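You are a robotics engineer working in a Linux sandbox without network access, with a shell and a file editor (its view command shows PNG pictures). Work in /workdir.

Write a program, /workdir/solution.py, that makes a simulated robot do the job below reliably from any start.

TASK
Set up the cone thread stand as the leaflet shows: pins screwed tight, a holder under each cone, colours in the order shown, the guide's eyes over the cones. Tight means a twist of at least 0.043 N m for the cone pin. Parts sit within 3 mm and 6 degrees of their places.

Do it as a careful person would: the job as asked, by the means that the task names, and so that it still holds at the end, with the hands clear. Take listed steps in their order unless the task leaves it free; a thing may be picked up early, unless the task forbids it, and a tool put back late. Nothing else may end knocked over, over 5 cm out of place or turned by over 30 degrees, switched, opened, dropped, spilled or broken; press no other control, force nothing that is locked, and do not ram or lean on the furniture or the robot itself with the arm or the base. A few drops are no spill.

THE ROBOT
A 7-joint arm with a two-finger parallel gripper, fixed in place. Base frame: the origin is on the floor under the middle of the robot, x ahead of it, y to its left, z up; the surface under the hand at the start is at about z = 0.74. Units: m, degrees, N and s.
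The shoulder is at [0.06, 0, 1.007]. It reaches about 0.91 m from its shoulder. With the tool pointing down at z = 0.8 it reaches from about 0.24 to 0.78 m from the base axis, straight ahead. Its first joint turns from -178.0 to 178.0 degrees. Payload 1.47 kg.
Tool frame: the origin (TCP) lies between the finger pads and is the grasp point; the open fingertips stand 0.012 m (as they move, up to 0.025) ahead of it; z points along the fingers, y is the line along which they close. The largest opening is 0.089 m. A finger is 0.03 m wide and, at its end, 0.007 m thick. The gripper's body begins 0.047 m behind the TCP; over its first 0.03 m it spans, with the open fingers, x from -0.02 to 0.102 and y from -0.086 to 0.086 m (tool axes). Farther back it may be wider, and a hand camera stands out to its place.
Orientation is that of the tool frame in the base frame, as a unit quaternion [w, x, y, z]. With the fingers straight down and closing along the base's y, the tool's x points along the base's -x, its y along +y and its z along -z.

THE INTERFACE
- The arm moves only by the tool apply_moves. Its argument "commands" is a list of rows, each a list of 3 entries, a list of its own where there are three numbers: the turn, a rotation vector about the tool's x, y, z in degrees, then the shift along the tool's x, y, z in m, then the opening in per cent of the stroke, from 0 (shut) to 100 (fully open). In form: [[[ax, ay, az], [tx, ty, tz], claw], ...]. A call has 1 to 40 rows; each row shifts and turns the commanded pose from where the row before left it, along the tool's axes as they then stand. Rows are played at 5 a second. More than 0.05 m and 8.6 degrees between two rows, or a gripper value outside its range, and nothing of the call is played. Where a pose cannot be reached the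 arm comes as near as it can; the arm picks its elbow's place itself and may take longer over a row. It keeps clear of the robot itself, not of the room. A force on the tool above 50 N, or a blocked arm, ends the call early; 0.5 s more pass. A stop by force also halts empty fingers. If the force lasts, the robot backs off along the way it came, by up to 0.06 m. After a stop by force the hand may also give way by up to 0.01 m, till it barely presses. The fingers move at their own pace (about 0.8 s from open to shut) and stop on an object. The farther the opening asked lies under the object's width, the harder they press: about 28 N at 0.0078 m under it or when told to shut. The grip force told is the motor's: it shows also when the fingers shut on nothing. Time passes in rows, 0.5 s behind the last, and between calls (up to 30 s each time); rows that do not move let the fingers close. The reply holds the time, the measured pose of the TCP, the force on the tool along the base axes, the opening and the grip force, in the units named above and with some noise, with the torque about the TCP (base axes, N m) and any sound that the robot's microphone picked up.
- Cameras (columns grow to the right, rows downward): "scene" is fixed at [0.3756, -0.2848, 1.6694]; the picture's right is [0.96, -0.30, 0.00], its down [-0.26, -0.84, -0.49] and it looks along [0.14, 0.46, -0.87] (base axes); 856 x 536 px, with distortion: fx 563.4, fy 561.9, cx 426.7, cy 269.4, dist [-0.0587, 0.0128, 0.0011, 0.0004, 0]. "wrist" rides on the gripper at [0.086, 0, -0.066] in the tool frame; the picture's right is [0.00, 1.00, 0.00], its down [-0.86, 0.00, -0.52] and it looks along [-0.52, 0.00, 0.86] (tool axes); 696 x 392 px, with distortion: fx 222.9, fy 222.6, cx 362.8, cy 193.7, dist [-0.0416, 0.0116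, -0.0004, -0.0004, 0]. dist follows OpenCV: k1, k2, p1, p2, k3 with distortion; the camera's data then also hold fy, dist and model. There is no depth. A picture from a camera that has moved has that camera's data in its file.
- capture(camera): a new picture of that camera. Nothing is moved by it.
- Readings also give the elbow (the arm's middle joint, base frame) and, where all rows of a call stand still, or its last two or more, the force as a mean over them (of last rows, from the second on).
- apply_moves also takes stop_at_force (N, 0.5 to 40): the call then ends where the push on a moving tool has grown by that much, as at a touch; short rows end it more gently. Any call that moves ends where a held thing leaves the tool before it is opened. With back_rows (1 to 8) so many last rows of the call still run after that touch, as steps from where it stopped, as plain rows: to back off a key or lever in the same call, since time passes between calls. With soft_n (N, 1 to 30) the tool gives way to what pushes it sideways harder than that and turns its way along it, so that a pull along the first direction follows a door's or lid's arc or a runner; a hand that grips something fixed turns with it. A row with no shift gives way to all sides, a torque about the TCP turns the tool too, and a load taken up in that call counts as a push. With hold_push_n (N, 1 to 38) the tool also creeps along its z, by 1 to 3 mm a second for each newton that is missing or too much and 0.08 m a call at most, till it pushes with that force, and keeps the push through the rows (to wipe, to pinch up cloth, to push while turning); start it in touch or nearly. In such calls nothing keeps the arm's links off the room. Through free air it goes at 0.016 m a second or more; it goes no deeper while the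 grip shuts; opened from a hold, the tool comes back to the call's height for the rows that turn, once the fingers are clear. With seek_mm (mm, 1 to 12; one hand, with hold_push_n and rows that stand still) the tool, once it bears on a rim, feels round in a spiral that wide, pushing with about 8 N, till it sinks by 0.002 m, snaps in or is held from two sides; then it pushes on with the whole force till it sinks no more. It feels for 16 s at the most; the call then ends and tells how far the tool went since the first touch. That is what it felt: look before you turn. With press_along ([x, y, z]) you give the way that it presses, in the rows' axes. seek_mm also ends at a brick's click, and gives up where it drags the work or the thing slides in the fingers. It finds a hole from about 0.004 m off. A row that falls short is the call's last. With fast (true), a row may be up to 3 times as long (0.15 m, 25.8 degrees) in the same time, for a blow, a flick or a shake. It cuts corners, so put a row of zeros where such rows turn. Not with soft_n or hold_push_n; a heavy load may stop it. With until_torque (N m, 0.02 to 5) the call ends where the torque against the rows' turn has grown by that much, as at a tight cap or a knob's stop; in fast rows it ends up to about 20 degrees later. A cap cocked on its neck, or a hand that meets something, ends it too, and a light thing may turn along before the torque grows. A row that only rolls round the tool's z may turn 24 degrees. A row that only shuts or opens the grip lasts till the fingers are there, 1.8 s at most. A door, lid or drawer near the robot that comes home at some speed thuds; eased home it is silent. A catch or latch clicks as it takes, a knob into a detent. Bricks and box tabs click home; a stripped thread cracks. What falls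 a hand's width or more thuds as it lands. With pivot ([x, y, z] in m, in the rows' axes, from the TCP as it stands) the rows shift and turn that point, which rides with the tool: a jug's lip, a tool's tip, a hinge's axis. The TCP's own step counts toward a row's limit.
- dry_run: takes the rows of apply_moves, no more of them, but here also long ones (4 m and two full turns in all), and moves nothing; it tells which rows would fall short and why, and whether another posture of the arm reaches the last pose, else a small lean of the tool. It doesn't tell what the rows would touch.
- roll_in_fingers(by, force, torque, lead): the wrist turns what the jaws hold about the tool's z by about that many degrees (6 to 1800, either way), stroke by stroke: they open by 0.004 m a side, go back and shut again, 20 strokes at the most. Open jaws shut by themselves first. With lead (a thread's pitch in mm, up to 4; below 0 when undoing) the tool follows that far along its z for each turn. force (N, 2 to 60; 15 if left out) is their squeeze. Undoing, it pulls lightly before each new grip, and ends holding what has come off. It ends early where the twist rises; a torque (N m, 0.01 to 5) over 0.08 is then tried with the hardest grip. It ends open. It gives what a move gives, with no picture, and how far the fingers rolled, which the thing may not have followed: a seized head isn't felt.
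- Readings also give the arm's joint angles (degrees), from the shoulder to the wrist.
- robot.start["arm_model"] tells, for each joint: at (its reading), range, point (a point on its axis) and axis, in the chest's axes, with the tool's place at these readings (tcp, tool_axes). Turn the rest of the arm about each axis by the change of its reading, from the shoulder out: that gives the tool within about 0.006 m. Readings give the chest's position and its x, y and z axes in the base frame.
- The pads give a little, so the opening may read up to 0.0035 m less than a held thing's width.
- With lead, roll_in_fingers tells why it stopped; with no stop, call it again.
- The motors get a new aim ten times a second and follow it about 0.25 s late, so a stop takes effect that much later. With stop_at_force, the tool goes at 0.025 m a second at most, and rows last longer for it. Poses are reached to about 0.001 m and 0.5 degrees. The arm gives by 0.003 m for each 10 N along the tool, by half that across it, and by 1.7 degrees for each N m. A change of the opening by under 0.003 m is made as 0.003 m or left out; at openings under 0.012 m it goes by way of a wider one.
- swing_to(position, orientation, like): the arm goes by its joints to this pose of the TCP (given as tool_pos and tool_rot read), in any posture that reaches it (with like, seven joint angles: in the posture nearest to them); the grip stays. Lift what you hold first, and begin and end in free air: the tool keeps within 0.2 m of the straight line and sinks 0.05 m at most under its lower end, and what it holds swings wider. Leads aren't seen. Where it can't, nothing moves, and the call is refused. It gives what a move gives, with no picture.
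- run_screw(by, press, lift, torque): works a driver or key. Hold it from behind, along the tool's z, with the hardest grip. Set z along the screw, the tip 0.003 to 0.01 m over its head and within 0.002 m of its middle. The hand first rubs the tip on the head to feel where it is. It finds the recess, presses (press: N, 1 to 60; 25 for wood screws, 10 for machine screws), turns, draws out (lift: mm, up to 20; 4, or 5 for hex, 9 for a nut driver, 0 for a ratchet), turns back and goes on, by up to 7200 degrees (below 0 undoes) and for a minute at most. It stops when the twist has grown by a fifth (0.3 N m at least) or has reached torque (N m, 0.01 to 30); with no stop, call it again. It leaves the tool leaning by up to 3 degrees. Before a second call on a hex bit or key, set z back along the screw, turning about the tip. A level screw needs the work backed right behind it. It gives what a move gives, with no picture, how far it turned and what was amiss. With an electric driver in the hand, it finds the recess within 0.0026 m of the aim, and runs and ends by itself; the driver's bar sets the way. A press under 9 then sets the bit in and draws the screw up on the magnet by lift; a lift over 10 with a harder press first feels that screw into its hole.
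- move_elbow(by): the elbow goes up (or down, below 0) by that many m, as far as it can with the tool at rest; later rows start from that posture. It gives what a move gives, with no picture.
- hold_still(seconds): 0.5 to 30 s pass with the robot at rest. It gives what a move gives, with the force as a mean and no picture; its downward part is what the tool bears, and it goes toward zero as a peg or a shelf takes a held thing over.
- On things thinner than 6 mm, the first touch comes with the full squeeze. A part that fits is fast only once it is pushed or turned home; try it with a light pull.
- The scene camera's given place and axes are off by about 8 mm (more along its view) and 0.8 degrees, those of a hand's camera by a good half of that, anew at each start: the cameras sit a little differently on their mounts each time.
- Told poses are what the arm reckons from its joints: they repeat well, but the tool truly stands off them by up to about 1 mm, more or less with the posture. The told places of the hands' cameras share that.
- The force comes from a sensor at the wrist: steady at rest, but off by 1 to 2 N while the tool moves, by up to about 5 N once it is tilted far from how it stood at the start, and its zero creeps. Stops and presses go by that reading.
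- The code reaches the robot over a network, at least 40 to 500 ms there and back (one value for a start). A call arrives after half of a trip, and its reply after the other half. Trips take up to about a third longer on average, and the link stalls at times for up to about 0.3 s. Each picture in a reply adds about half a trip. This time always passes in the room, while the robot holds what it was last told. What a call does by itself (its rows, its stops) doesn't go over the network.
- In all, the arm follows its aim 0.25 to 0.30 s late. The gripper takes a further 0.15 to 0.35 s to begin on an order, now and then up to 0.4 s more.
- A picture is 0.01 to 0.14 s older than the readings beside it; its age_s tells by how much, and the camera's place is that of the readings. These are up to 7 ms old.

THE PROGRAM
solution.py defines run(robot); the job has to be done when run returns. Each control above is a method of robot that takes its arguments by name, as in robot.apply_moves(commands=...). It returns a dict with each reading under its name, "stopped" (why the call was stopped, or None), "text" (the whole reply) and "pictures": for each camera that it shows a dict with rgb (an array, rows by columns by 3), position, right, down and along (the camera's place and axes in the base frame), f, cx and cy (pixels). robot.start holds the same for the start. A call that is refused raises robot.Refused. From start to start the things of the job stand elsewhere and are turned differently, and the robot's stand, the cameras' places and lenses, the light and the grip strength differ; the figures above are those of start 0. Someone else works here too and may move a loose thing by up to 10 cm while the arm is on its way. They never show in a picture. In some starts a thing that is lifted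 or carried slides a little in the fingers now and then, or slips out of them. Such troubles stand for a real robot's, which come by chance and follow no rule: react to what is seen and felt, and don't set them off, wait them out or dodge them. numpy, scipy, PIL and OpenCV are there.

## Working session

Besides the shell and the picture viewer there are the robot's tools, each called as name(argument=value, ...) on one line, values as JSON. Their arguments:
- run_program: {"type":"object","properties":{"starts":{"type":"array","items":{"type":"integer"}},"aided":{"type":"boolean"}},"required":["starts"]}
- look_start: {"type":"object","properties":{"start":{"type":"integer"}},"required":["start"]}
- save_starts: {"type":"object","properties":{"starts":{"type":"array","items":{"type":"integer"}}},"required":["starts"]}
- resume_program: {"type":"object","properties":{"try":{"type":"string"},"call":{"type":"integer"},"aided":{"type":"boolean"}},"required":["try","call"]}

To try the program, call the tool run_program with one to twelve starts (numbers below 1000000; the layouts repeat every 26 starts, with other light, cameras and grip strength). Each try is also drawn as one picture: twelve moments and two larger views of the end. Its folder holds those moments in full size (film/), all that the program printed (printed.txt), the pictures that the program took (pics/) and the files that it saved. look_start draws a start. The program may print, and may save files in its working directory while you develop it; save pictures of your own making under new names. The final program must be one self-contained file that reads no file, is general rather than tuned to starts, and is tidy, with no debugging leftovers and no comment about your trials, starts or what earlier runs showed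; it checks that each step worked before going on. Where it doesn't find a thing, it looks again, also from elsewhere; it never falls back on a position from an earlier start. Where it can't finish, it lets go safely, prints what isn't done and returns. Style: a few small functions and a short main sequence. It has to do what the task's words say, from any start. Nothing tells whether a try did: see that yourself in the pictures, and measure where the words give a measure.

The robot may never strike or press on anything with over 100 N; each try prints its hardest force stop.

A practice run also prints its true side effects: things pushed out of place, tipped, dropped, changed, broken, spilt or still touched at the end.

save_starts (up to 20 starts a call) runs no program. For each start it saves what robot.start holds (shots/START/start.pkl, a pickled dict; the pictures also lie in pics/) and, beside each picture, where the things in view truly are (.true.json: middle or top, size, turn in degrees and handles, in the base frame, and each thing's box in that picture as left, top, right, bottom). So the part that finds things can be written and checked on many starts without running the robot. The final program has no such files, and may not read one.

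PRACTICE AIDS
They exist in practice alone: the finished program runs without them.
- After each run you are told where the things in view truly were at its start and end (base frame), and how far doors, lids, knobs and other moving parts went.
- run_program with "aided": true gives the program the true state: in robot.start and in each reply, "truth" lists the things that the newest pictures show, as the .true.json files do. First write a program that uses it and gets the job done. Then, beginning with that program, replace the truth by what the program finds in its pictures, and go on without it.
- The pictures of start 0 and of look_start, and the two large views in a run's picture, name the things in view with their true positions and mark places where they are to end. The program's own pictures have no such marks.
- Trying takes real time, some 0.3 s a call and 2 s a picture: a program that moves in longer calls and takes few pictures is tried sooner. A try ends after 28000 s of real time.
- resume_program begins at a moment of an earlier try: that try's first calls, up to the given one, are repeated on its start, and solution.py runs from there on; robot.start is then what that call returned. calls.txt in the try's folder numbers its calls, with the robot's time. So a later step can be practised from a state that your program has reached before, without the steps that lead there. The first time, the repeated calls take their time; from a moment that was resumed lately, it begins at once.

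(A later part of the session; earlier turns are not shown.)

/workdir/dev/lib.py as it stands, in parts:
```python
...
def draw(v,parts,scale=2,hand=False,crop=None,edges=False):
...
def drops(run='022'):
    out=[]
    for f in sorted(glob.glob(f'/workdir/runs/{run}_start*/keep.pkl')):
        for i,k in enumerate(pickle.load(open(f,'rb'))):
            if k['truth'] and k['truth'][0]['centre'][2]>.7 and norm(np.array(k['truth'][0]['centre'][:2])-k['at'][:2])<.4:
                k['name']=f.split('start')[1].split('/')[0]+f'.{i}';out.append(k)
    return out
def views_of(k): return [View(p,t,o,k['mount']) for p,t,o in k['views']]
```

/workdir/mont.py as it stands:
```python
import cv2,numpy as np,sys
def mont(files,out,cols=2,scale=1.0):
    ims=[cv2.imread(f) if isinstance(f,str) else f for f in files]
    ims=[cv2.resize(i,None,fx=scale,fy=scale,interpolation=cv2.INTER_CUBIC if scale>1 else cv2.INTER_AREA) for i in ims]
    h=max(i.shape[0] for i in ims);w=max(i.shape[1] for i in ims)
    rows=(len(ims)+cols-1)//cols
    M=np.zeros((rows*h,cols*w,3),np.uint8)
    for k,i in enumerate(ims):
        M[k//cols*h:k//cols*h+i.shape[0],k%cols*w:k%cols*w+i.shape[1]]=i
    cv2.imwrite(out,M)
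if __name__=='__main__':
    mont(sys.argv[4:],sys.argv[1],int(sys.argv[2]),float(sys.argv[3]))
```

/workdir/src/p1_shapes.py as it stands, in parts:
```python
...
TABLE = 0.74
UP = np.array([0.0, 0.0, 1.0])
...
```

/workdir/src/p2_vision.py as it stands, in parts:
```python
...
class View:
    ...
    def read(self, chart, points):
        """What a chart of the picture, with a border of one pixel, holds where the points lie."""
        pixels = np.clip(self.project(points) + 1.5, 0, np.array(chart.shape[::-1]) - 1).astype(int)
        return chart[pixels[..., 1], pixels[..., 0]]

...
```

```bash
cd /workdir && cat src/p4_task.py; cat dev/hook.py; cat build.sh
```

```text
# ---------------------------------------------------------------- choosing grips

TILTS = (0, 15, 30, 45, 60, -15, -30)
RISE = 0.055                                        # how far over a grip the hand stops and looks
ROOM = 0.028                                        # how much wider than a part the fingers open
SEATS = {PIN: (15, 3), HOLDER: (18, 72), CONE: (22, 68), MAST: (18, 30), GUIDE: (178, 20)}  # foot's height, depth
THREAD = 0.006                                      # how far a pin is screwed down
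TIGHT = 0.043                                       # N m


def grip_pose(part, turn, tilt):
    """The tool pose that takes a standing part, turned against it by turn."""
    lean = np.radians(tilt)
    level = part.kind.grip_level + PAD * np.cos(lean) + 0.015 * abs(np.sin(lean))
    tool = hand(part.position + UP * level, part.yaw + turn, tilt)
    return tool @ frame([0, 0, PAD - finger_reach(part.kind.width)])


def hover(kind):
    """How far over its seat a part is held to be looked at."""
    return (SEATS[kind][1] + 18) * MM


def strain(tool, rise, opening, cloud):
    """How awkward it is to come straight down to the pose from rise above it; infinite where it can't be done."""
    spare = min(spare_reach(tool), spare_reach(shifted(tool, UP * rise)))
    if spare < 0.004:
        return np.inf
    cloud = cloud[norm(cloud[:, :2] - tool[:2, 3], axis=1) < 0.3]
    gap = 0.04
    for height in (0, 0.025, 0.05, 0.08, 0.12):
        pose = shifted(tool, UP * height)
        gap = min(gap, clearance(pose if height < rise else within_reach(pose), opening, cloud))
        if gap < 0.003:
            return np.inf
    return 0.012 / spare + 0.02 / gap + (posture(tool)[3] / 150) ** 2


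def best_grip(part, goals, cloud):
    """The strain, turn and tilt with which the part is best taken and set down at one of goals.

    A square part may be taken a little askew, as the closing fingers turn it straight.
    """
    opening, placing = part.kind.width + ROOM, {}

    def setting_down(tool):
        key = round(heading_of(tool)) % 360, round(tilt_of(tool))
        if key not in placing:
            placing[key] = strain(tool, hover(part.kind), opening, cloud)
        return placing[key]

    best = np.inf, 0, 0
    skews = (0, -10, 10) if part.kind is GUIDE and not part.carrier else (0,)
    for skew, tilt, turn in product(skews, TILTS, range(0, 360, 90 if part.kind.square else 15)):
        cost = (tilt / 25) ** 2 + 0.5 * (tilt < 0) + 0.3 * abs(skew)
        if cost + 1 < best[0]:
            cost += strain(grip_pose(part, turn + skew, tilt), RISE, opening, cloud)
        if cost + 1 < best[0]:
            cost += min(setting_down(grip_pose(replace(part, pose=goal), turn, tilt)) for goal in goals)
            best = min(best, (cost, turn + skew, tilt))
    return best


def best_stroke(pin, cloud):
    """The tilt, the first turn and the span of the widest stroke with which the hand can screw the pin."""
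    turns, strokes = azimuth(pin.position) - pin.yaw + np.arange(140, -141, -10), []
    for tilt in (0, 8, 15, 22, 30):
        poses = [grip_pose(pin, turn, tilt) for turn in turns]
        free = [min(spare_reach(pose), clearance(pose, PIN.width + ROOM, cloud)) > 0.01 for pose in poses]
        for fits, run in groupby(zip(free, turns, poses), lambda entry: entry[0]):
            run = list(run)
            while fits and run and strain(run[0][2], RISE, PIN.width + ROOM, cloud) == np.inf:
                run.pop(0)
            if fits and len(run) > 3:
                strokes.append((tilt, run[0][1], run[0][1] - run[-1][1]))
    if not strokes:
        raise Trouble("there is no room to turn the pin")
    return max(strokes, key=lambda stroke: stroke[2] * (1 if stroke[0] else 2) - 2 * stroke[0])


# ---------------------------------------------------------------- the bench

def overlook(around, radius=0.52):
    return hand([*(SHOULDER + radius * frame(yaw=around)[:3, 0])[:2], TABLE + 0.32], around, 28)


OVERLOOKS = [overlook(around, radius) for around in range(-45, 100, 18) for radius in (0.42, 0.6)]


class Bench:
    """The arm, and what it knows of the parts."""

    def __init__(self, robot):
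        self.arm, self.mount = Arm(robot), np.eye(4)
        self.parts, self.base = [], None
        self.load = None                            # the part in the fingers, posed in the tool frame

    def others(self, *parts):
        return [part for part in self.parts if part not in parts]

    def cloud(self, *without):
        return np.vstack([np.zeros((1, 3))] + [part.cloud for part in self.others(*without)])

    def look(self):
        picture = self.arm.robot.capture(camera="wrist")["pictures"]["wrist"]
        return View(picture, self.arm.tool, self.arm.opening, self.mount)

    def travel(self, tool, opening=None):
        arm = self.arm
        if opening:
            arm.claw = 100 * opening / STROKE
        way = [tool]
        if not close(arm.tool, tool, 0.012, 8):
            way = route(arm.tool, tool, max(arm.opening, opening or 0), self.cloud(), self.load)
        if arm.follow(way) or not close(arm.tool, tool, 0.008, 3):
            raise Trouble("the hand didn't get to its place")
        arm.raise_elbow()

    def survey(self):
        """Finds the base, works out from it how the camera sits, and then finds the other parts."""
        arm, views = self.arm, []
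        arm.follow([shifted(arm.tool, UP * max(0.0, TABLE + 0.32 - arm.tool[2, 3]))])
        for around in sorted(range(-25, 90, 27), key=lambda around: around * np.sign(30 - azimuth(arm.tool[:3, 3]))):
            (self.travel if views else arm.swing)(overlook(around))
            views.append(self.look())
        self.base = next(iter(locate(BASE, views)), None)
        if not self.base:
            raise Trouble("the base wasn't found")
        above = within_reach(hand(self.base.position * [1, 1, 0] + UP * (TABLE + 0.245), 0))[:3, 3]
        for turn in (-135, -45, 45, 135):
            arm.follow(arc(arm.tool, hand(above, azimuth(above) + turn)))
            views.append(self.look())
        calibrate(views[-4:], self.base, [], (20, 14, 10, 6, 4, 3))
        self.mount = calibrate(views, self.base, [], (4, 3, 2))
        self.parts = [self.base]
        for found in locate(FULL_RACK, views, self.parts)[:1]:
            rack = Part(RACK, found.pose)
            self.parts += [rack, Part(MAST, rack.spot(RACK_MAST, 4), carrier=rack)]
            self.parts += [Part(PIN, rack.spot(at, 4), carrier=rack) for at in RACK_PINS]
        for kind, count in ((CONE, 3), (HOLDER, 3), (GUIDE, 1)):
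            self.parts += locate(kind, views, self.parts)[:count]
        self.mount = calibrate(views, self.base, self.others(self.base), (3, 2))

    def update(self, part, pose):
        """Takes the part's new pose; what stands in it goes with it."""
        for other in self.parts:
            if other.carrier is part:
                other.pose = pose @ inv(part.pose) @ other.pose
        part.pose = pose

    def confirm(self, part, view, slack=5):
        """Whether the picture shows the part, or what it stands in, about where it should be; takes its place."""
        part = part.carrier or part
        held = [replace(self.load, pose=view.tool @ self.load.pose)] if self.load else []
        seen = sighted(view, part, self.others(part) + held, slack)
        if seen.score > CLEAR:
            self.update(part, seen.pose)
        return seen.score > CLEAR

    def search(self, part, view):
        """Looks for a part that isn't where it was thought to be: in the picture at hand, then from elsewhere."""
        part = part.carrier or part
        for tool in sorted(OVERLOOKS, key=lambda tool: norm(apply(tool, UP * 0.3) - part.position)) + [None]:
            for found in locate(FULL_RACK if part.kind is RACK else part.kind, [view]):
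                if found.colour == part.colour and all(norm(found.position - other.position) > 0.025
                                                       for other in self.others(part) if not other.carrier):
                    return self.update(part, found.pose)
            if tool is not None:
                self.travel(tool, None if self.load else STROKE)
                view = self.look()
        raise Trouble(f"the {part.kind.name} wasn't found")

    def reach_round(self, part, choose):
        """Brings the open fingers down round the part, with the turn and tilt that choose() gives."""
        for _ in range(5):
            turn, tilt = choose()
            self.travel(shifted(grip_pose(part, turn, tilt), UP * RISE), part.kind.width + ROOM)
            expected, view = part.pose, self.look()
            if not self.confirm(part, view):
                self.search(part, view)
            elif close(expected, part.pose, 0.01, 6):
                tool = grip_pose(part, turn, tilt)
                self.arm.follow([shifted(tool, UP * (RISE - 0.005))])
                if not self.arm.follow([tool], stop_at_force=8) and (part.carrier or self.confirm(part, self.look(), 2)):
                    if close(self.arm.tool, grip_pose(part, turn, tilt), 0.004, 4):
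                        return turn
                self.arm.follow([shifted(tool, UP * RISE)])
        raise Trouble(f"the fingers didn't get round the {part.kind.name}")

    def take(self, part, goals):
        """Grips and lifts the part in a way in which it can be set down at one of goals()."""
        def choose():
            cost, turn, tilt = best_grip(part, goals(), self.cloud(part))
            if cost == np.inf:
                raise Trouble(f"there is no way to take the {part.kind.name}")
            return turn, tilt

        turn = self.reach_round(part, choose)
        self.arm.grip(0)
        if abs(self.arm.opening - part.kind.width) > 0.004:
            self.let_go(part, part.pose)
            raise Trouble(f"the fingers missed the {part.kind.name}")
        if part.kind.square:
            part.pose = frame(part.position, heading_of(self.arm.tool) - 90 * round(turn / 90))
        self.load = replace(part, pose=inv(self.arm.tool) @ part.pose)
        self.load.pose[1, 3] = 0
        self.parts.remove(part)
        if self.arm.follow([shifted(self.arm.tool, UP * RISE)], step=0.015):
            raise Trouble(f"the {part.kind.name} didn't come up")

    def let_go(self, part, pose):
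        """Opens the fingers and draws them off the part, which is then at the pose."""
        part.pose, self.parts, self.load = pose, self.others(part) + [part], None
        self.arm.grip(part.kind.width + ROOM)
        self.arm.follow([shifted(self.arm.tool, UP * RISE)])

    def check_load(self, view):
        """Takes from the picture how the part now sits in the fingers, where it may have slid or turned."""
        held = replace(self.load, pose=view.tool @ self.load.pose)
        pads = frame(apply(view.tool, UP * (finger_reach(view.opening) - PAD)), heading_of(view.tool))
        fits = [refine(view, held, (1, 1, 0, 0, 0, 0), self.parts, pads, reaches=(4, 3, 2, 2))]
        for drop, pitch in product((0, 6, 12), (0, -6, 6)):
            slid = replace(held, pose=pads @ frame(-UP * drop * MM, 0, pitch) @ inv(pads) @ held.pose)
            fits.append(refine(view, slid, (3, 1, 4, 0, 4, 0), self.parts, pads))
        scores = [agreement(view, fit, self.parts) + 0.2 * (fit is fits[0]) for fit in fits]
        if max(scores) > CLEAR + 0.2:
            self.load.pose = inv(view.tool) @ fits[np.argmax(scores)].pose

    def aim(self, goals):
        """Holds the load over one of goals(); returns the tool pose that seats it there."""
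        kind = self.load.kind
        for _ in range(5):
            tools = [goal @ inv(self.load.pose) for goal in goals()]
            costs = [strain(tool, hover(kind), kind.width + ROOM, self.cloud()) for tool in tools]
            best = int(np.argmin([cost - 0.3 * close(self.arm.tool, tool, 0.2, 7) for cost, tool in zip(costs, tools)]))
            if costs[best] == np.inf:
                raise Trouble(f"the {kind.name} can't be brought to its place")
            self.travel(shifted(tools[best], UP * hover(kind)))
            view = self.look()
            self.check_load(view)
            if not self.confirm(self.base, view):
                self.search(self.base, view)
            elif close(goals()[best] @ inv(self.load.pose), tools[best], 0.005, 3):
                return goals()[best] @ inv(self.load.pose)
        raise Trouble(f"the {kind.name} couldn't be lined up")

    def lower(self, tool, start):
        """Lowers the load from start over the pose till it bears; returns how high over the pose the tool then is."""
        arm = self.arm
        arm.follow([shifted(arm.tool, UP * max(0.0, tool[2, 3] + start - arm.tool[2, 3])), shifted(tool, UP * start)], 0.015)
        if not arm.follow([shifted(tool, UP * (start - 0.003))], stop_at_force=4):
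            arm.follow([shifted(tool, -UP * 0.005)], 0.003, stop_at_force=4)
        if arm.opening < self.load.kind.width - 0.006:
            raise Trouble(f"the {self.load.kind.name} slipped out")
        return arm.tool[2, 3] - tool[2, 3]

    def seat(self, tool):
        """Lowers the load into its seat by touch, trying round about where it bears too early."""
        arm, kind = self.arm, self.load.kind
        depth, start = SEATS[kind][1] * MM, hover(kind)
        if kind is PIN:                             # its hole is shallow, so the rim's height is felt first
            beside = unit((SHOULDER - tool[:3, 3]) * [1, 1, 0]) * 0.006
            tool, start = shifted(tool, UP * (self.lower(shifted(tool, beside), start) - depth)), depth + 0.007
        for offset in [(0, 0, 0)] + ring(0.002, 0, 6):
            if self.lower(shifted(tool, offset), start) > min(depth / 2, 0.003):
                arm.play(arm.still(5), hold_push_n=8, seek_mm=2, press_along=(-UP @ arm.tool[:3, :3]).tolist())
            if arm.tool[2, 3] - tool[2, 3] < depth / 2:
                return
            start = arm.tool[2, 3] - tool[2, 3] + 0.007
        arm.follow([shifted(tool, UP * hover(kind))], 0.015)
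        raise Trouble(f"the {kind.name} didn't go in")

    def inspect(self, part):
        """Whether a picture, from here or from one side, shows the part at its place on the base."""
        for turn in (None, -40, 40):
            if turn:
                above = part.position + UP * (part.kind.height + 0.06)
                self.travel(within_reach(hand(above, azimuth(above) + turn, 20)), STROKE)
            view = self.look()
            self.confirm(self.base, view)
            seen = refine(view, part, (0.7, 0.7, 3, 1, 1, 2 * part.kind.square), self.others(part))
            if agreement(view, seen, self.others(part)) > CLEAR and close(seen.pose, part.pose, 0.004, 5):
                return True
        return False

    def fit(self, part, at, turns):
        """Takes a part and seats it at a place of the base, in one of the turns."""
        def goals():
            return [self.base.spot(at, SEATS[part.kind][0]) @ frame(yaw=turn) for turn in turns]

        for attempt in range(4):
            try:
                if not self.load:
                    self.take(part, goals)
                self.seat(self.aim(goals))
                self.let_go(part, goals()[0])
                part.carrier = self.base
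                if part.kind is not PIN and not self.inspect(part):
                    raise Trouble(f"the {part.kind.name} isn't at its place")
                return
            except Trouble:
                if attempt == 3 or (self.load and self.arm.opening < 0.005):
                    raise

    def stroke(self, pin, angle, tilt, steps=1):
        """Grips the pin, turns it and goes back with the fingers open; returns the twist after each step."""
        arm, start, twists = self.arm, self.arm.tool, []
        idle = arm.twist(pin.position)
        arm.grip(0)
        if abs(arm.opening - PIN.width) > 0.004:
            raise Trouble("the pin isn't between the fingers")
        for _ in range(steps):
            arm.wind(angle / steps, tilt)
            twists.append(arm.twist(pin.position))
        arm.grip(PIN.width + 0.014)
        idle = (idle + arm.twist(pin.position)) / 2
        arm.wind(-angle, tilt)
        return np.array(twists) - idle

    def screw(self, pin):
        """Runs the pin down its thread, then tightens it in short strokes till the fingers slip on it."""
        tilt, first, span = best_stroke(pin, self.cloud(pin))
        self.reach_round(pin, lambda: (first, tilt))
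        start, left, firm = grip_pose(pin, first, tilt), 360 * THREAD / PITCH - 120, []
        while left > -900:
            if not close(self.arm.tool, start, 0.0015, 2):
                self.arm.follow([start])
            angle = min(span, max(left, 50))
            twists = self.stroke(pin, angle, tilt, 1 if left > 0 else 5)
            if left <= 0 and np.median(twists) > 0.6 * TIGHT:
                firm.append(max(twists))
            left -= angle
            if len(firm) > 1 and max(firm) > 1.2 * TIGHT:
                return self.let_go(pin, shifted(pin.pose, -UP * THREAD))
        raise Trouble("the pin didn't get tight")

    def loose(self, kind, colour=""):
        for part in self.parts:
            if part.kind is kind and part.colour == colour and part.carrier is not self.base:
                return part
        if kind in (PIN, MAST):
            raise Trouble(f"no {kind.name} was found")
        part = Part(kind, frame([0.5, 0.2, TABLE]), colour)
        self.search(part, self.look())
        self.parts.append(part)
        return part

    def fit_guide(self, guide):
        """Where no grip serves to take the guide and set it on, it is first set on the mast another way round."""
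        def effort(turn):
            parked = replace(guide, pose=goal @ frame(yaw=turn), carrier=self.base)
            return best_grip(guide, [parked.pose], cloud)[0] + (turn and 20 + best_grip(parked, [goal], cloud)[0])

        goal, cloud = self.base.spot(SOCKET, SEATS[GUIDE][0]), self.cloud(guide)
        turn = min((0, 90, 180, 270), key=effort)
        if turn:
            self.fit(guide, SOCKET, [turn])
        self.fit(guide, SOCKET, [0])


def run(robot):
    bench, any_way = Bench(robot), range(0, 360, 15)
    bench.survey()
    for at in HOLES:
        pin = bench.loose(PIN)
        bench.fit(pin, at, any_way)
        bench.screw(pin)
    for at in HOLES:
        bench.fit(bench.loose(HOLDER), at, any_way)
    for at, colour in zip(HOLES, COLOURS):
        bench.fit(bench.loose(CONE, colour), at, any_way)
    bench.fit(bench.loose(MAST), SOCKET, (0, 90, 180, 270))
    bench.fit_guide(bench.loose(GUIDE))


# DEV HOOKS
import pickle as _pk, time as _tm, traceback as _tb
np.set_printoptions(precision=1,suppress=True,linewidth=250)
_L=open('log.txt','w');_looks=[];_S={'d':0,'b':None,'n':0}
def _log(*a):
    b=_S['b'];print(f"{b.arm.state['t'] if b else 0:6.1f} #{_S['n']}"+' '*_S['d'],*a,file=_L);_L.flush()
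def _ps(p): return f"{p[:3,3]*1e3} h{heading_of(p):.1f} t{tilt_of(p):.1f}"
def _pt(p): return f"{p.colour}{p.kind.name}{p.position*1e3} y{p.yaw:.1f} up{np.degrees(np.arccos(np.clip(p.pose[2,2],-1,1))):.0f}"
def _f(a): return _pt(a) if isinstance(a,Part) else _ps(a) if isinstance(a,np.ndarray) and a.shape==(4,4) else a.name if isinstance(a,Kind) else f'{a:.3f}' if isinstance(a,float) else str(a) if isinstance(a,(int,str,tuple,bool,np.bool_)) else '.'
class _R:
    def __init__(s,r): s.r=r;s.start=r.start;s.Refused=r.Refused
    def __getattr__(s,n):
        def call(**k):
            a=getattr(s.r,n)(**k);_S['n']+=1
            if n=='capture':
                b=_S['b'];_looks.append(dict(n=_S['n'],tool=b.arm.tool,opening=b.arm.opening,mount=b.mount,truth=a.get('truth'),load=b.load and (b.load.kind.name,b.load.pose.copy()),parts=[(p.kind.name,p.pose.copy(),p.colour,p.carrier and p.carrier.kind.name) for p in b.parts]))
                _pk.dump(_looks,open('looks.pkl','wb'))
            elif 'tool_pos' in a:
                p=frame(a['tool_pos']);p[:3,:3]=Rotation.from_quat(np.roll(a['tool_rot'],-1)).as_matrix()
                o={q:v for q,v in k.items() if q in('stop_at_force','seek_mm','until_torque','by','soft_n')}
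                ex={q:v for q,v in a.items() if q not in s.start and q not in('pictures','truth','text') and 'mean' not in q and 'joints allow' not in q}
                _log('  .',n[:5],len(k.get('commands',[])),o or '',_ps(p),'F',np.array(a['ft_force']),f"M{a['moment'][2]:.3f} w{a['grip_width']*1e3:.1f} g{a['finger_force']:.0f} J3 {a['joint angles'][2]:.0f} J7 {a['joint angles'][6]:.0f}",a['stopped'] or '',ex or '')
            return a
        return call
def _wrap(owner,name):
    f=owner[name] if isinstance(owner,dict) else getattr(owner,name)
    def g(*a,**k):
        if name=='search':_S.setdefault('tr',[]).append((_S['n'],'search '+a[1].kind.name))
        _log(name,*[_f(x) for x in a if not isinstance(x,(Bench,View))]);_S['d']+=1;t=_tm.process_time()
        try:
            l0=_S['b'].load and _S['b'].load.pose.copy()
            r=f(*a,**k)
            if name in('check_load',):
                b=_S['b'];w=b.arm.tool@b.load.pose;w0=b.arm.tool@l0
                _log('-> load moved',(w[:3,3]-w0[:3,3])*1e3,f'lean {np.degrees(np.arccos(min(1,w[2,2]))):.1f} y{b.load.position[1]*1e3:.1f}',_S['ags'][-10:],[(t['centre'],t['foot_top_z'],t['tilt']) for t in _looks[-1]['truth'] or [] if norm(np.array(t['centre'][:2])-w[:2,3])<.04 and b.load.kind.name in t['name'].split()[-1] and abs(t['foot_top_z'][0]-w[2,3])<.03],'est',w[:3,3]*1e3)
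            elif name=='stroke':_log('->',(r*100).round())
            elif name=='lower':_log(f'-> {r*1e3:.1f}')
            elif name=='survey':_log('-> mount',_S['b'].mount[:3,3]*1e3,*[_pt(p)+f' s{p.score:.1f}\n' for p in _S['b'].parts])
            elif name=='inspect':_log('->',r,_S['ag'],_pt(_S['ref']))
            elif name=='confirm':_log('->',r,_pt(a[1].carrier or a[1]),_S.get('ag'))
            elif r is not None:_log('->',_f(r) if not isinstance(r,(list,tuple)) else [_f(x) for x in r][:4],f'cpu{_tm.process_time()-t:.1f}')
            return r
        except Trouble as e:
            if not getattr(e,'shown',0):_log('!! TROUBLE',e);e.shown=1;_S.setdefault('tr',[]).append((_S['n'],str(e)))
            raise
        finally:_S['d']-=1
    owner.__setitem__(name,g) if isinstance(owner,dict) else setattr(owner,name,g)
for _n in list(vars(Bench)):
    if _n[0]!='_' and callable(getattr(Bench,_n)) and _n not in('others','cloud','look','loose','update','travel','held'):_wrap(Bench,_n)
for _n in('best_grip','best_stroke'):_wrap(globals(),_n)
_ag=agreement
def agreement(*a):
    r=_ag(*a);_S['ag']=round(float(r),2);_S['ref']=a[1];_S['ags']=_S.get('ags',[])[-20:]+[_S['ag']];return r
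_init=Bench.__init__
def _i(s,r): _init(s,r);_S['b']=s
Bench.__init__=_i
_run=run
def run(robot):
    t=_tm.process_time()
    try:_run(_R(robot))
    except Exception as e:
        _log(_tb.format_exc() if not isinstance(e,Trouble) else 'END '+repr(e));print('EXC',repr(e)[:100]);robot.hold_still(seconds=2);robot.capture(camera='scene');_S['b'].look()
    print('cpu',round(_tm.process_time()-t),'troubles',_S.get('tr',[]))
#!/bin/sh
# build.sh [extra files]: concatenates the sources (and dev extras) into solution.py
cd /workdir && cat src/p1_shapes.py src/p2_vision.py src/p3_arm.py src/p4_task.py "$@" > solution.py && python3 -m py_compile solution.py && wc -l solution.py
```

```bash
cd /workdir && cat dev/lib.py dev/t2.py dev/e_stat2.py && python3 - <<'E'
import sys; sys.path.insert(0,'dev')
exec(open('dev/lib.py').read())
for k in drops():
    print({a:(b if not isinstance(b,(list,dict,np.ndarray)) else '.') for a,b in k.items()})
    break
E
```

```text
import sys,pickle,json,time,os
sys.path.insert(0,'/workdir');sys.path.insert(0,'/workdir/dev')
for _f in ('p1_shapes','p2_vision','p3_arm','p4_task'):
    _p=f'/workdir/src/{_f}.py'
    if os.path.exists(_p): exec(compile(open(_p).read(),_p,'exec'))
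from mont import mont
np.set_printoptions(precision=3,suppress=True,linewidth=200)
KN={'cone stand base':BASE,'cone holder':HOLDER,'thread cone':CONE,'square mast':MAST,'cone pin':PIN,'thread guide':GUIDE}
def tool_of(s):
    p=frame(s['tool_pos']);p[:3,:3]=Rotation.from_quat(np.roll(s['tool_rot'],-1)).as_matrix();return p
def true_parts(T):
    out=[]
    for t in T:
        if t['name'] in KN:
            p=frame([*t['centre'][:2],t['foot_top_z'][0]],t['yaw'])
            if t['name']=='thread guide':p=p@frame([0,.0265,0])
            out.append(Part(KN[t['name']],p))
    m=[p for p in out if p.kind is MAST];pins=[p for p in out if p.kind is PIN]
    if m and pins and m[0].position[2]<.75:
        far=max(pins,key=lambda p:norm(p.position-m[0].position))
        out.append(Part(RACK,frame([*m[0].position[:2],TABLE],bearing(m[0].position-far.position))@frame([-.07,0,0])))
    return out
def dataset(s):
    log,T=pickle.load(open(f'/workdir/runs/011_start{s}/log.pkl','rb'))
    return [(tag,View(p,tool_of(st),st['grip_width'],np.eye(4))) for tag,p,st in log],true_parts(T)
def draw(v,parts,scale=2,hand=False,crop=None,edges=False):
    im=np.ascontiguousarray((np.clip(v.rgb*200,0,255)).astype(np.uint8)[...,::-1]);im=cv2.resize(im,None,fx=scale,fy=scale,interpolation=cv2.INTER_CUBIC)
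    def dot(u,c):
        for x,y in (u+.5)*scale-.5:
            if 0<=x<im.shape[1]-1 and 0<=y<im.shape[0]-1: cv2.circle(im,(int(round(x)),int(round(y))),0 if scale<3 else 1,c,-1)
    for p in parts:
        o=[q for q in parts if q is not p]
        dot(outline(v,p,o)[1],(0,255,0))
        if edges:
            e=match_edges(v,p,o,3);dot(e[1][e[3]>.03],(0,0,255))
    if hand:
        for s in hand_solids(round(v.opening/MM))[:-2]:
            dot(v.project(apply(v.tool,s.outline(apply(inv(v.tool),v.eye),.001)[0])),(255,0,255))
    if crop is not None:
        c,h=crop;c=(v.project(np.array(c))*scale).astype(int);h=int(h*scale)
        im=cv2.copyMakeBorder(im,h,h,h,h,0);c=np.clip(c,0,[im.shape[1]-2*h,im.shape[0]-2*h]);im=im[c[1]:c[1]+2*h,c[0]:c[0]+2*h]
    return im
KINDS={k.name:k for k in (BASE,RACK,PIN,HOLDER,CONE,MAST,GUIDE)}
def loadD():
    out=[]
    for d,P in pickle.load(open('/workdir/tmp/D.pkl','rb')):
        v=View.__new__(View);v.__dict__.update(d);v.tones={t:np.pad(f,1) for t,f in tone_maps(v.rgb).items()}
        out.append((v,[Part(KINDS[k],p) for k,p in P]))
    return out
import glob
def runlooks(name):
    d=f'/workdir/runs/{name}';L=pickle.load(open(d+'/looks.pkl','rb'));F=sorted(f for f in glob.glob(d+'/pics/*_wrist.png') if not os.path.basename(f).startswith('000'))
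    F.sort(key=lambda f:int(os.path.basename(f).split('_')[0]))
    out={}
    for l,f in zip(L,F):
        pic=json.load(open(f[:-3]+'json'));pic['rgb']=cv2.imread(f)[...,::-1].copy()
        l['file']=f;l['pic']=pic;out[l['n']]=l
    return out
def view_of(l):
    v=View(l['pic'],l['tool'],l['opening'],l['mount'])
    P=[Part(KINDS[k],p.copy(),c) for k,p,c,f in l['parts']]
    for p,(k,_,_,f) in zip(P,l['parts']):
        if f:p.carrier=next(q for q in P if q.kind.name==('base' if f is True else f))
    return v,P
def mkparts(L):
    P=[Part(KINDS[k],p.copy(),c) for k,p,c,f in L]
    for p,(k,_,_,f) in zip(P,L):
        if f:p.carrier=next(q for q in P if q.kind.name==f)
    return P
def drops(run='022'):
    out=[]
    for f in sorted(glob.glob(f'/workdir/runs/{run}_start*/keep.pkl')):
        for i,k in enumerate(pickle.load(open(f,'rb'))):
            if k['truth'] and k['truth'][0]['centre'][2]>.7 and norm(np.array(k['truth'][0]['centre'][:2])-k['at'][:2])<.4:
                k['name']=f.split('start')[1].split('/')[0]+f'.{i}';out.append(k)
    return out
def views_of(k): return [View(p,t,o,k['mount']) for p,t,o in k['views']]
exec(open('/workdir/dev/lib.py').read())
np.set_printoptions(precision=0,suppress=True,linewidth=200)
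ims=[];D=sorted(drops(),key=lambda k:k['kind']);part_of=int(os.environ.get('H',-1))
for i,k in enumerate(D):
    if sys.argv[1:] and k['kind'] not in sys.argv[1:] and k['name'] not in sys.argv[1:]:continue
    V=views_of(k);c=np.array(k['truth'][0]['centre']);P=mkparts(k['parts']);kind=KINDS[k['kind']];t=time.time()
    # earlier drops of the same run are unknown to the run's part list; add them from the earlier results
    f=f"tmp/fall_{k['name'].split('.')[0]}.pkl";old=pickle.load(open(f,'rb')) if os.path.exists(f) else {}
    P+=[Part(KINDS[n],p) for j,(n,p) in old.items() if j<int(k['name'].split('.')[1])]
    F=locate_fallen(Part(kind,frame(k['at']),k['colour']),V,P)
    def d(p):
        e=(apply(p.pose,[0,-.0265*(kind is GUIDE),kind.height/2])-c)*1e3
        return f"{p.score:.2f} {e} {np.degrees(np.arccos(p.pose[2,2])):.0f}"
    good=F and norm(apply(F[0].pose,[0,-.0265*(kind is GUIDE),kind.height/2])-c)<.007
    print('ok ' if good else 'BAD',k['name'],k['kind'],k['truth'][0]['tilt'],'|',' | '.join(d(p) for p in F[:3]),f'{time.time()-t:.0f}s',flush=True)
    if good:
        old=pickle.load(open(f,'rb')) if os.path.exists(f) else {};old[int(k['name'].split('.')[1])]=(k['kind'],F[0].pose);pickle.dump(old,open(f,'wb'))
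    v=min(V,key=lambda v:norm(v.project(c)-[360,130]))
    im=np.ascontiguousarray(draw(v,F[:1],2,crop=(c,55)));cv2.putText(im,f"{k['name']} {k['kind']} {k['truth'][0]['tilt']}",(2,12),0,.45,(0,255,255));ims.append(im)
while len(ims)%6:ims.append(ims[0]*0)
cv2.imwrite(os.environ.get('OUT','tmp/a.png'),np.vstack([np.hstack(ims[i:i+6]) for i in range(0,len(ims),6)]))


import pickle
NM={PIN:'cone pin',HOLDER:'cone holder',CONE:'thread cone',MAST:'square mast',GUIDE:'thread guide'}
def run(robot):
    b=Bench(robot);arm=b.arm;b.survey();np.set_printoptions(precision=0,suppress=True,linewidth=250)
    log=open('log.txt','w');keep=[];held=[]
    order=[p for k in (CONE,PIN,HOLDER,MAST,GUIDE) for p in b.parts if p.kind is k]
    rng=np.random.default_rng(int(abs(b.base.yaw)*10)+1);rng.shuffle(order)
    def known():return [(p.kind.name,p.pose.copy(),p.colour,p.carrier and p.carrier.kind.name) for p in b.parts]
    def snap(tag):
        r=robot.capture(camera='wrist');w=arm.tool@b.load.pose;k=b.load.kind
        c=apply(w,[0,-.0265*(k is GUIDE),k.height/2]);t=min([t for t in r['truth'] if t['name']==NM[k]] or [dict(centre=[0,0,0],tilt=-1)],key=lambda t:norm(t['centre']-c))
        d=(t['centre']-c)@arm.tool[:3,:3]*1e3;print(tag,k.name,d,t['tilt'],arm.opening,file=log)
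        held.append(dict(pic=r['pictures']['wrist'],tool=arm.tool,opening=arm.opening,mount=b.mount,load=(k.name,b.load.pose.copy()),parts=known(),truth=t));pickle.dump(held,open('held.pkl','wb'))
        if norm(d)>3.5 or t['tilt']>2:print('SLID',tag,k.name,d,t['tilt'],end='; ')
    def record(part,at,real):
        b.load=None;arm.state=robot.hold_still(seconds=2);V=[];T=[]
        above=within_reach(hand(at*[1,1,0]+UP*(TABLE+.245),0))[:3,3]
        for turn in (-120,-40,40,120):
            t=hand(above,azimuth(above)+turn)
            b.travel(t,STROKE) if not V else arm.follow(arc(arm.tool,t))
            r=robot.capture(camera='wrist');T+=r['truth'];V.append((r['pictures']['wrist'],arm.tool,arm.opening))
        t=sorted([t for t in T if t['name']==NM[part.kind] and all(norm(np.array(t['centre'][:2])-q.position[:2])>.01 for q in b.parts if q.kind is part.kind)],key=lambda t:norm(np.array(t['centre'][:2])-at[:2]))[:1]
        print('LOST' if real else 'drop',part.kind.name,[((x['centre']-at*[1,1,0]-UP*TABLE)*1e3,x['tilt']) for x in t],end='; ')
        keep.append(dict(kind=part.kind.name,colour=part.colour,at=at,views=V,mount=b.mount,parts=known(),truth=t,all=T,real=real));pickle.dump(keep,open('keep.pkl','wb'))
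    dropped=set()
    for i,part in enumerate(order+order):
        if part not in b.parts or (i>10 and part.kind in dropped):continue
        cost,turn,tilt=best_grip(part,[part.pose],b.cloud(part))
        if cost==np.inf:continue
        try:
            b.reach_round(part,lambda:(turn,tilt))
            arm.grip(0);home=arm.tool;w=arm.opening
            b.load=replace(part,pose=inv(home)@part.pose);b.parts.remove(part)
            top=shifted(home,UP*RISE);far=within_reach(shifted(home,(b.base.position-home[:3,3])*[1,1,0]+UP*.11))
            if part.kind in(MAST,GUIDE):far=within_reach(shifted(far,UP*.1*(part.kind is GUIDE)))
            st=arm.follow([top],step=0.015)
            if i>10 and not st:
                way=route(arm.tool,far,w,b.cloud(),b.load);way=way[:rng.integers(1,len(way)+1)]
                st=arm.follow(way+[way[-1]@frame(pitch=rng.uniform(-25,25))]);arm.grip(w+.03);dropped.add(part.kind);record(part,arm.tool[:3,3],False);continue
            if not st:st=arm.follow(route(arm.tool,far,w,b.cloud(),b.load))
            if not st:snap('far');st=arm.follow(route(arm.tool,top,w,b.cloud(),b.load))
            if st or arm.opening<w-.008:
                record(part,arm.tool[:3,3],True);continue
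            snap('top')
            arm.follow([shifted(home,UP*.035)]);st=arm.follow([shifted(home,-UP*.002)],stop_at_force=4)
            dz=arm.tool[2,3]-home[2,3]
            if dz>.002:
                print(f'dz {dz*1e3:.0f}',part.kind.name,arm.state['ft_force'],str(st)[:45],end='; ');snap('down')
                arm.follow([shifted(home,-UP*.002)],stop_at_force=4);print(f'then {(arm.tool[2,3]-home[2,3])*1e3:.0f}',end='; ')
            b.let_go(part,part.pose)
        except Trouble as e:
            print(i,part.kind.name,e,end='; ')
            if b.load:return
{'kind': 'mast', 'colour': '', 'at': '.', 'views': '.', 'mount': '.', 'parts': '.', 'truth': '.', 'all': '.', 'real': False, 'name': '11.0'}
```

```bash
cd /workdir && cat > dev/t4.py <<'E'
exec(open('/workdir/dev/lib.py').read())
np.set_printoptions(precision=0,suppress=True,linewidth=200)
rows=[]
for k in drops():
    if k['kind'] in sys.argv[1:] or k['name'] in sys.argv[1:]:
        t=k['truth'][0];c=np.array(t['centre']);print(k['name'],k['kind'],k['real'],(c-k['at']*[1,1,0]-UP*TABLE)*1e3,t['tilt'],t['yaw'],np.array(t['foot_top_z'])*1e3-740,np.array(t['size'])*1e3)
        r=[np.ascontiguousarray(draw(v,[],3,crop=(c,int(os.environ.get('W',45))))) for v in views_of(k)]
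        cv2.putText(r[0],k['name'],(2,12),0,.45,(0,255,255));rows.append(np.hstack(r))
cv2.imwrite('tmp/a.png',np.vstack(rows))
print(drops()[0]['truth'])
E
python3 dev/t4.py pin
```

```text
11.2 pin False [-96. -43.   5.] 90 -72.0 [-2. 12.] [10. 10. 81.]
12.1 pin False [-30.  11.  23.] 90 -105.0 [16. 30.] [10. 10. 81.]
14.1 pin False [27. 17. 23.] 90 -56.0 [16. 30.] [10. 10. 81.]
16.0 pin True [ 96. -86.   5.] 90 -36.0 [ 0. 10.] [10. 10. 81.]
16.3 pin False [-37. -16.  23.] 90 104.0 [16. 30.] [10. 10. 81.]
17.2 pin False [31.  6. 23.] 90 -79.0 [17. 29.] [10. 10. 81.]
8.1 pin False [-92. -36.   5.] 90 -10.0 [ 0. 10.] [10. 10. 81.]
[{'name': 'square mast', 'centre': [0.39, 0.444, 0.76], 'size': [0.012, 0.012, 0.18], 'yaw': -53.0, 'tilt': 99, 'foot_top_z': [0.74, 0.781]}]
```

View /workdir/tmp/a.png

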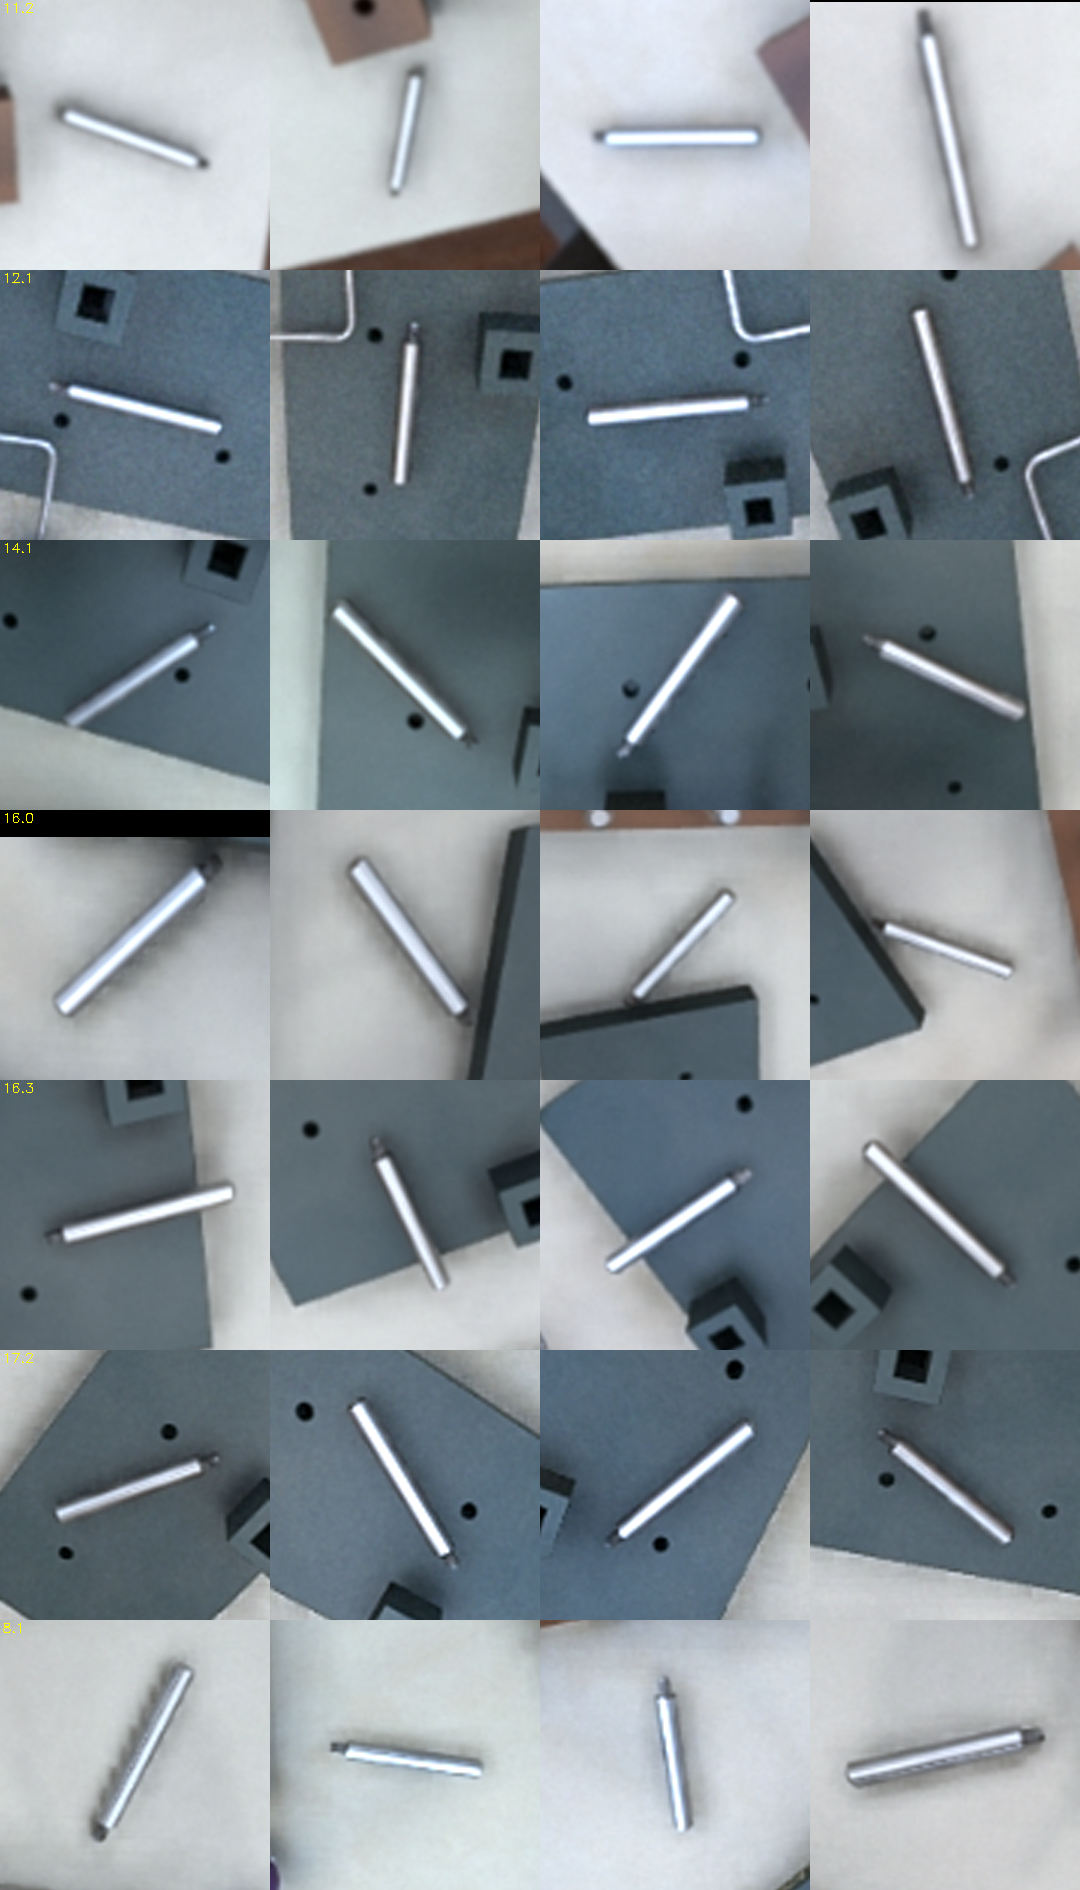

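```bash
cd /workdir && W=85 python3 dev/t4.py mast guide | head -20 && python3 -c "
import cv2;a=cv2.imread('/workdir/tmp/a.png');print(a.shape);a=cv2.resize(a,None,fx=.42,fy=.42,interpolation=cv2.INTER_AREA);h=a.shape[0];import numpy as np
n=round(h/214.2);r=h//n;k=(n+1)//2;a=np.vstack([a,np.zeros((2*k*r-h if 2*k*r>h else 0,a.shape[1],3),np.uint8)]);cv2.imwrite('/workdir/tmp/a.png',np.hstack([a[:k*r],a[k*r:2*k*r]]))"
```

```text
11.0 mast False [48. 37. 20.] 99 -53.0 [ 0. 41.] [ 12.  12. 180.]
11.5 guide False [-18.  36.  40.] 90 -146.0 [ 0. 79.] [174.  79.  26.]
12.0 guide False [26. 14. 24.] 8 80.0 [-2. 51.] [174.  79.  26.]
12.3 mast False [ 6. -0. 90.] 0 -92.0 [  0. 180.] [ 12.  12. 180.]
14.3 mast False [73.  4. 24.] 90 -88.0 [18. 30.] [ 12.  12. 180.]
14.4 guide False [-21.  35.  40.] 17 -89.0 [-1. 80.] [174.  79.  26.]
16.4 guide False [50. 33. 13.] 0 120.0 [ 0. 26.] [174.  79.  26.]
16.6 mast False [ 17. -58.  24.] 90 18.0 [18. 30.] [ 12.  12. 180.]
17.1 mast False [-73.  68.   6.] 90 107.0 [ 0. 12.] [ 12.  12. 180.]
17.4 guide False [29.  9. 40.] 7 87.0 [16. 65.] [174.  79.  26.]
8.3 guide False [ 2. 85. 13.] 0 171.0 [ 0. 26.] [174.  79.  26.]
8.4 mast False [ -3.  -0. 116.] 0 -89.0 [ 26. 206.] [ 12.  12. 180.]
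[{'name': 'square mast', 'centre': [0.39, 0.444, 0.76], 'size': [0.012, 0.012, 0.18], 'yaw': -53.0, 'tilt': 99, 'foot_top_z': [0.74, 0.781]}]
(6120, 2040, 3)
```

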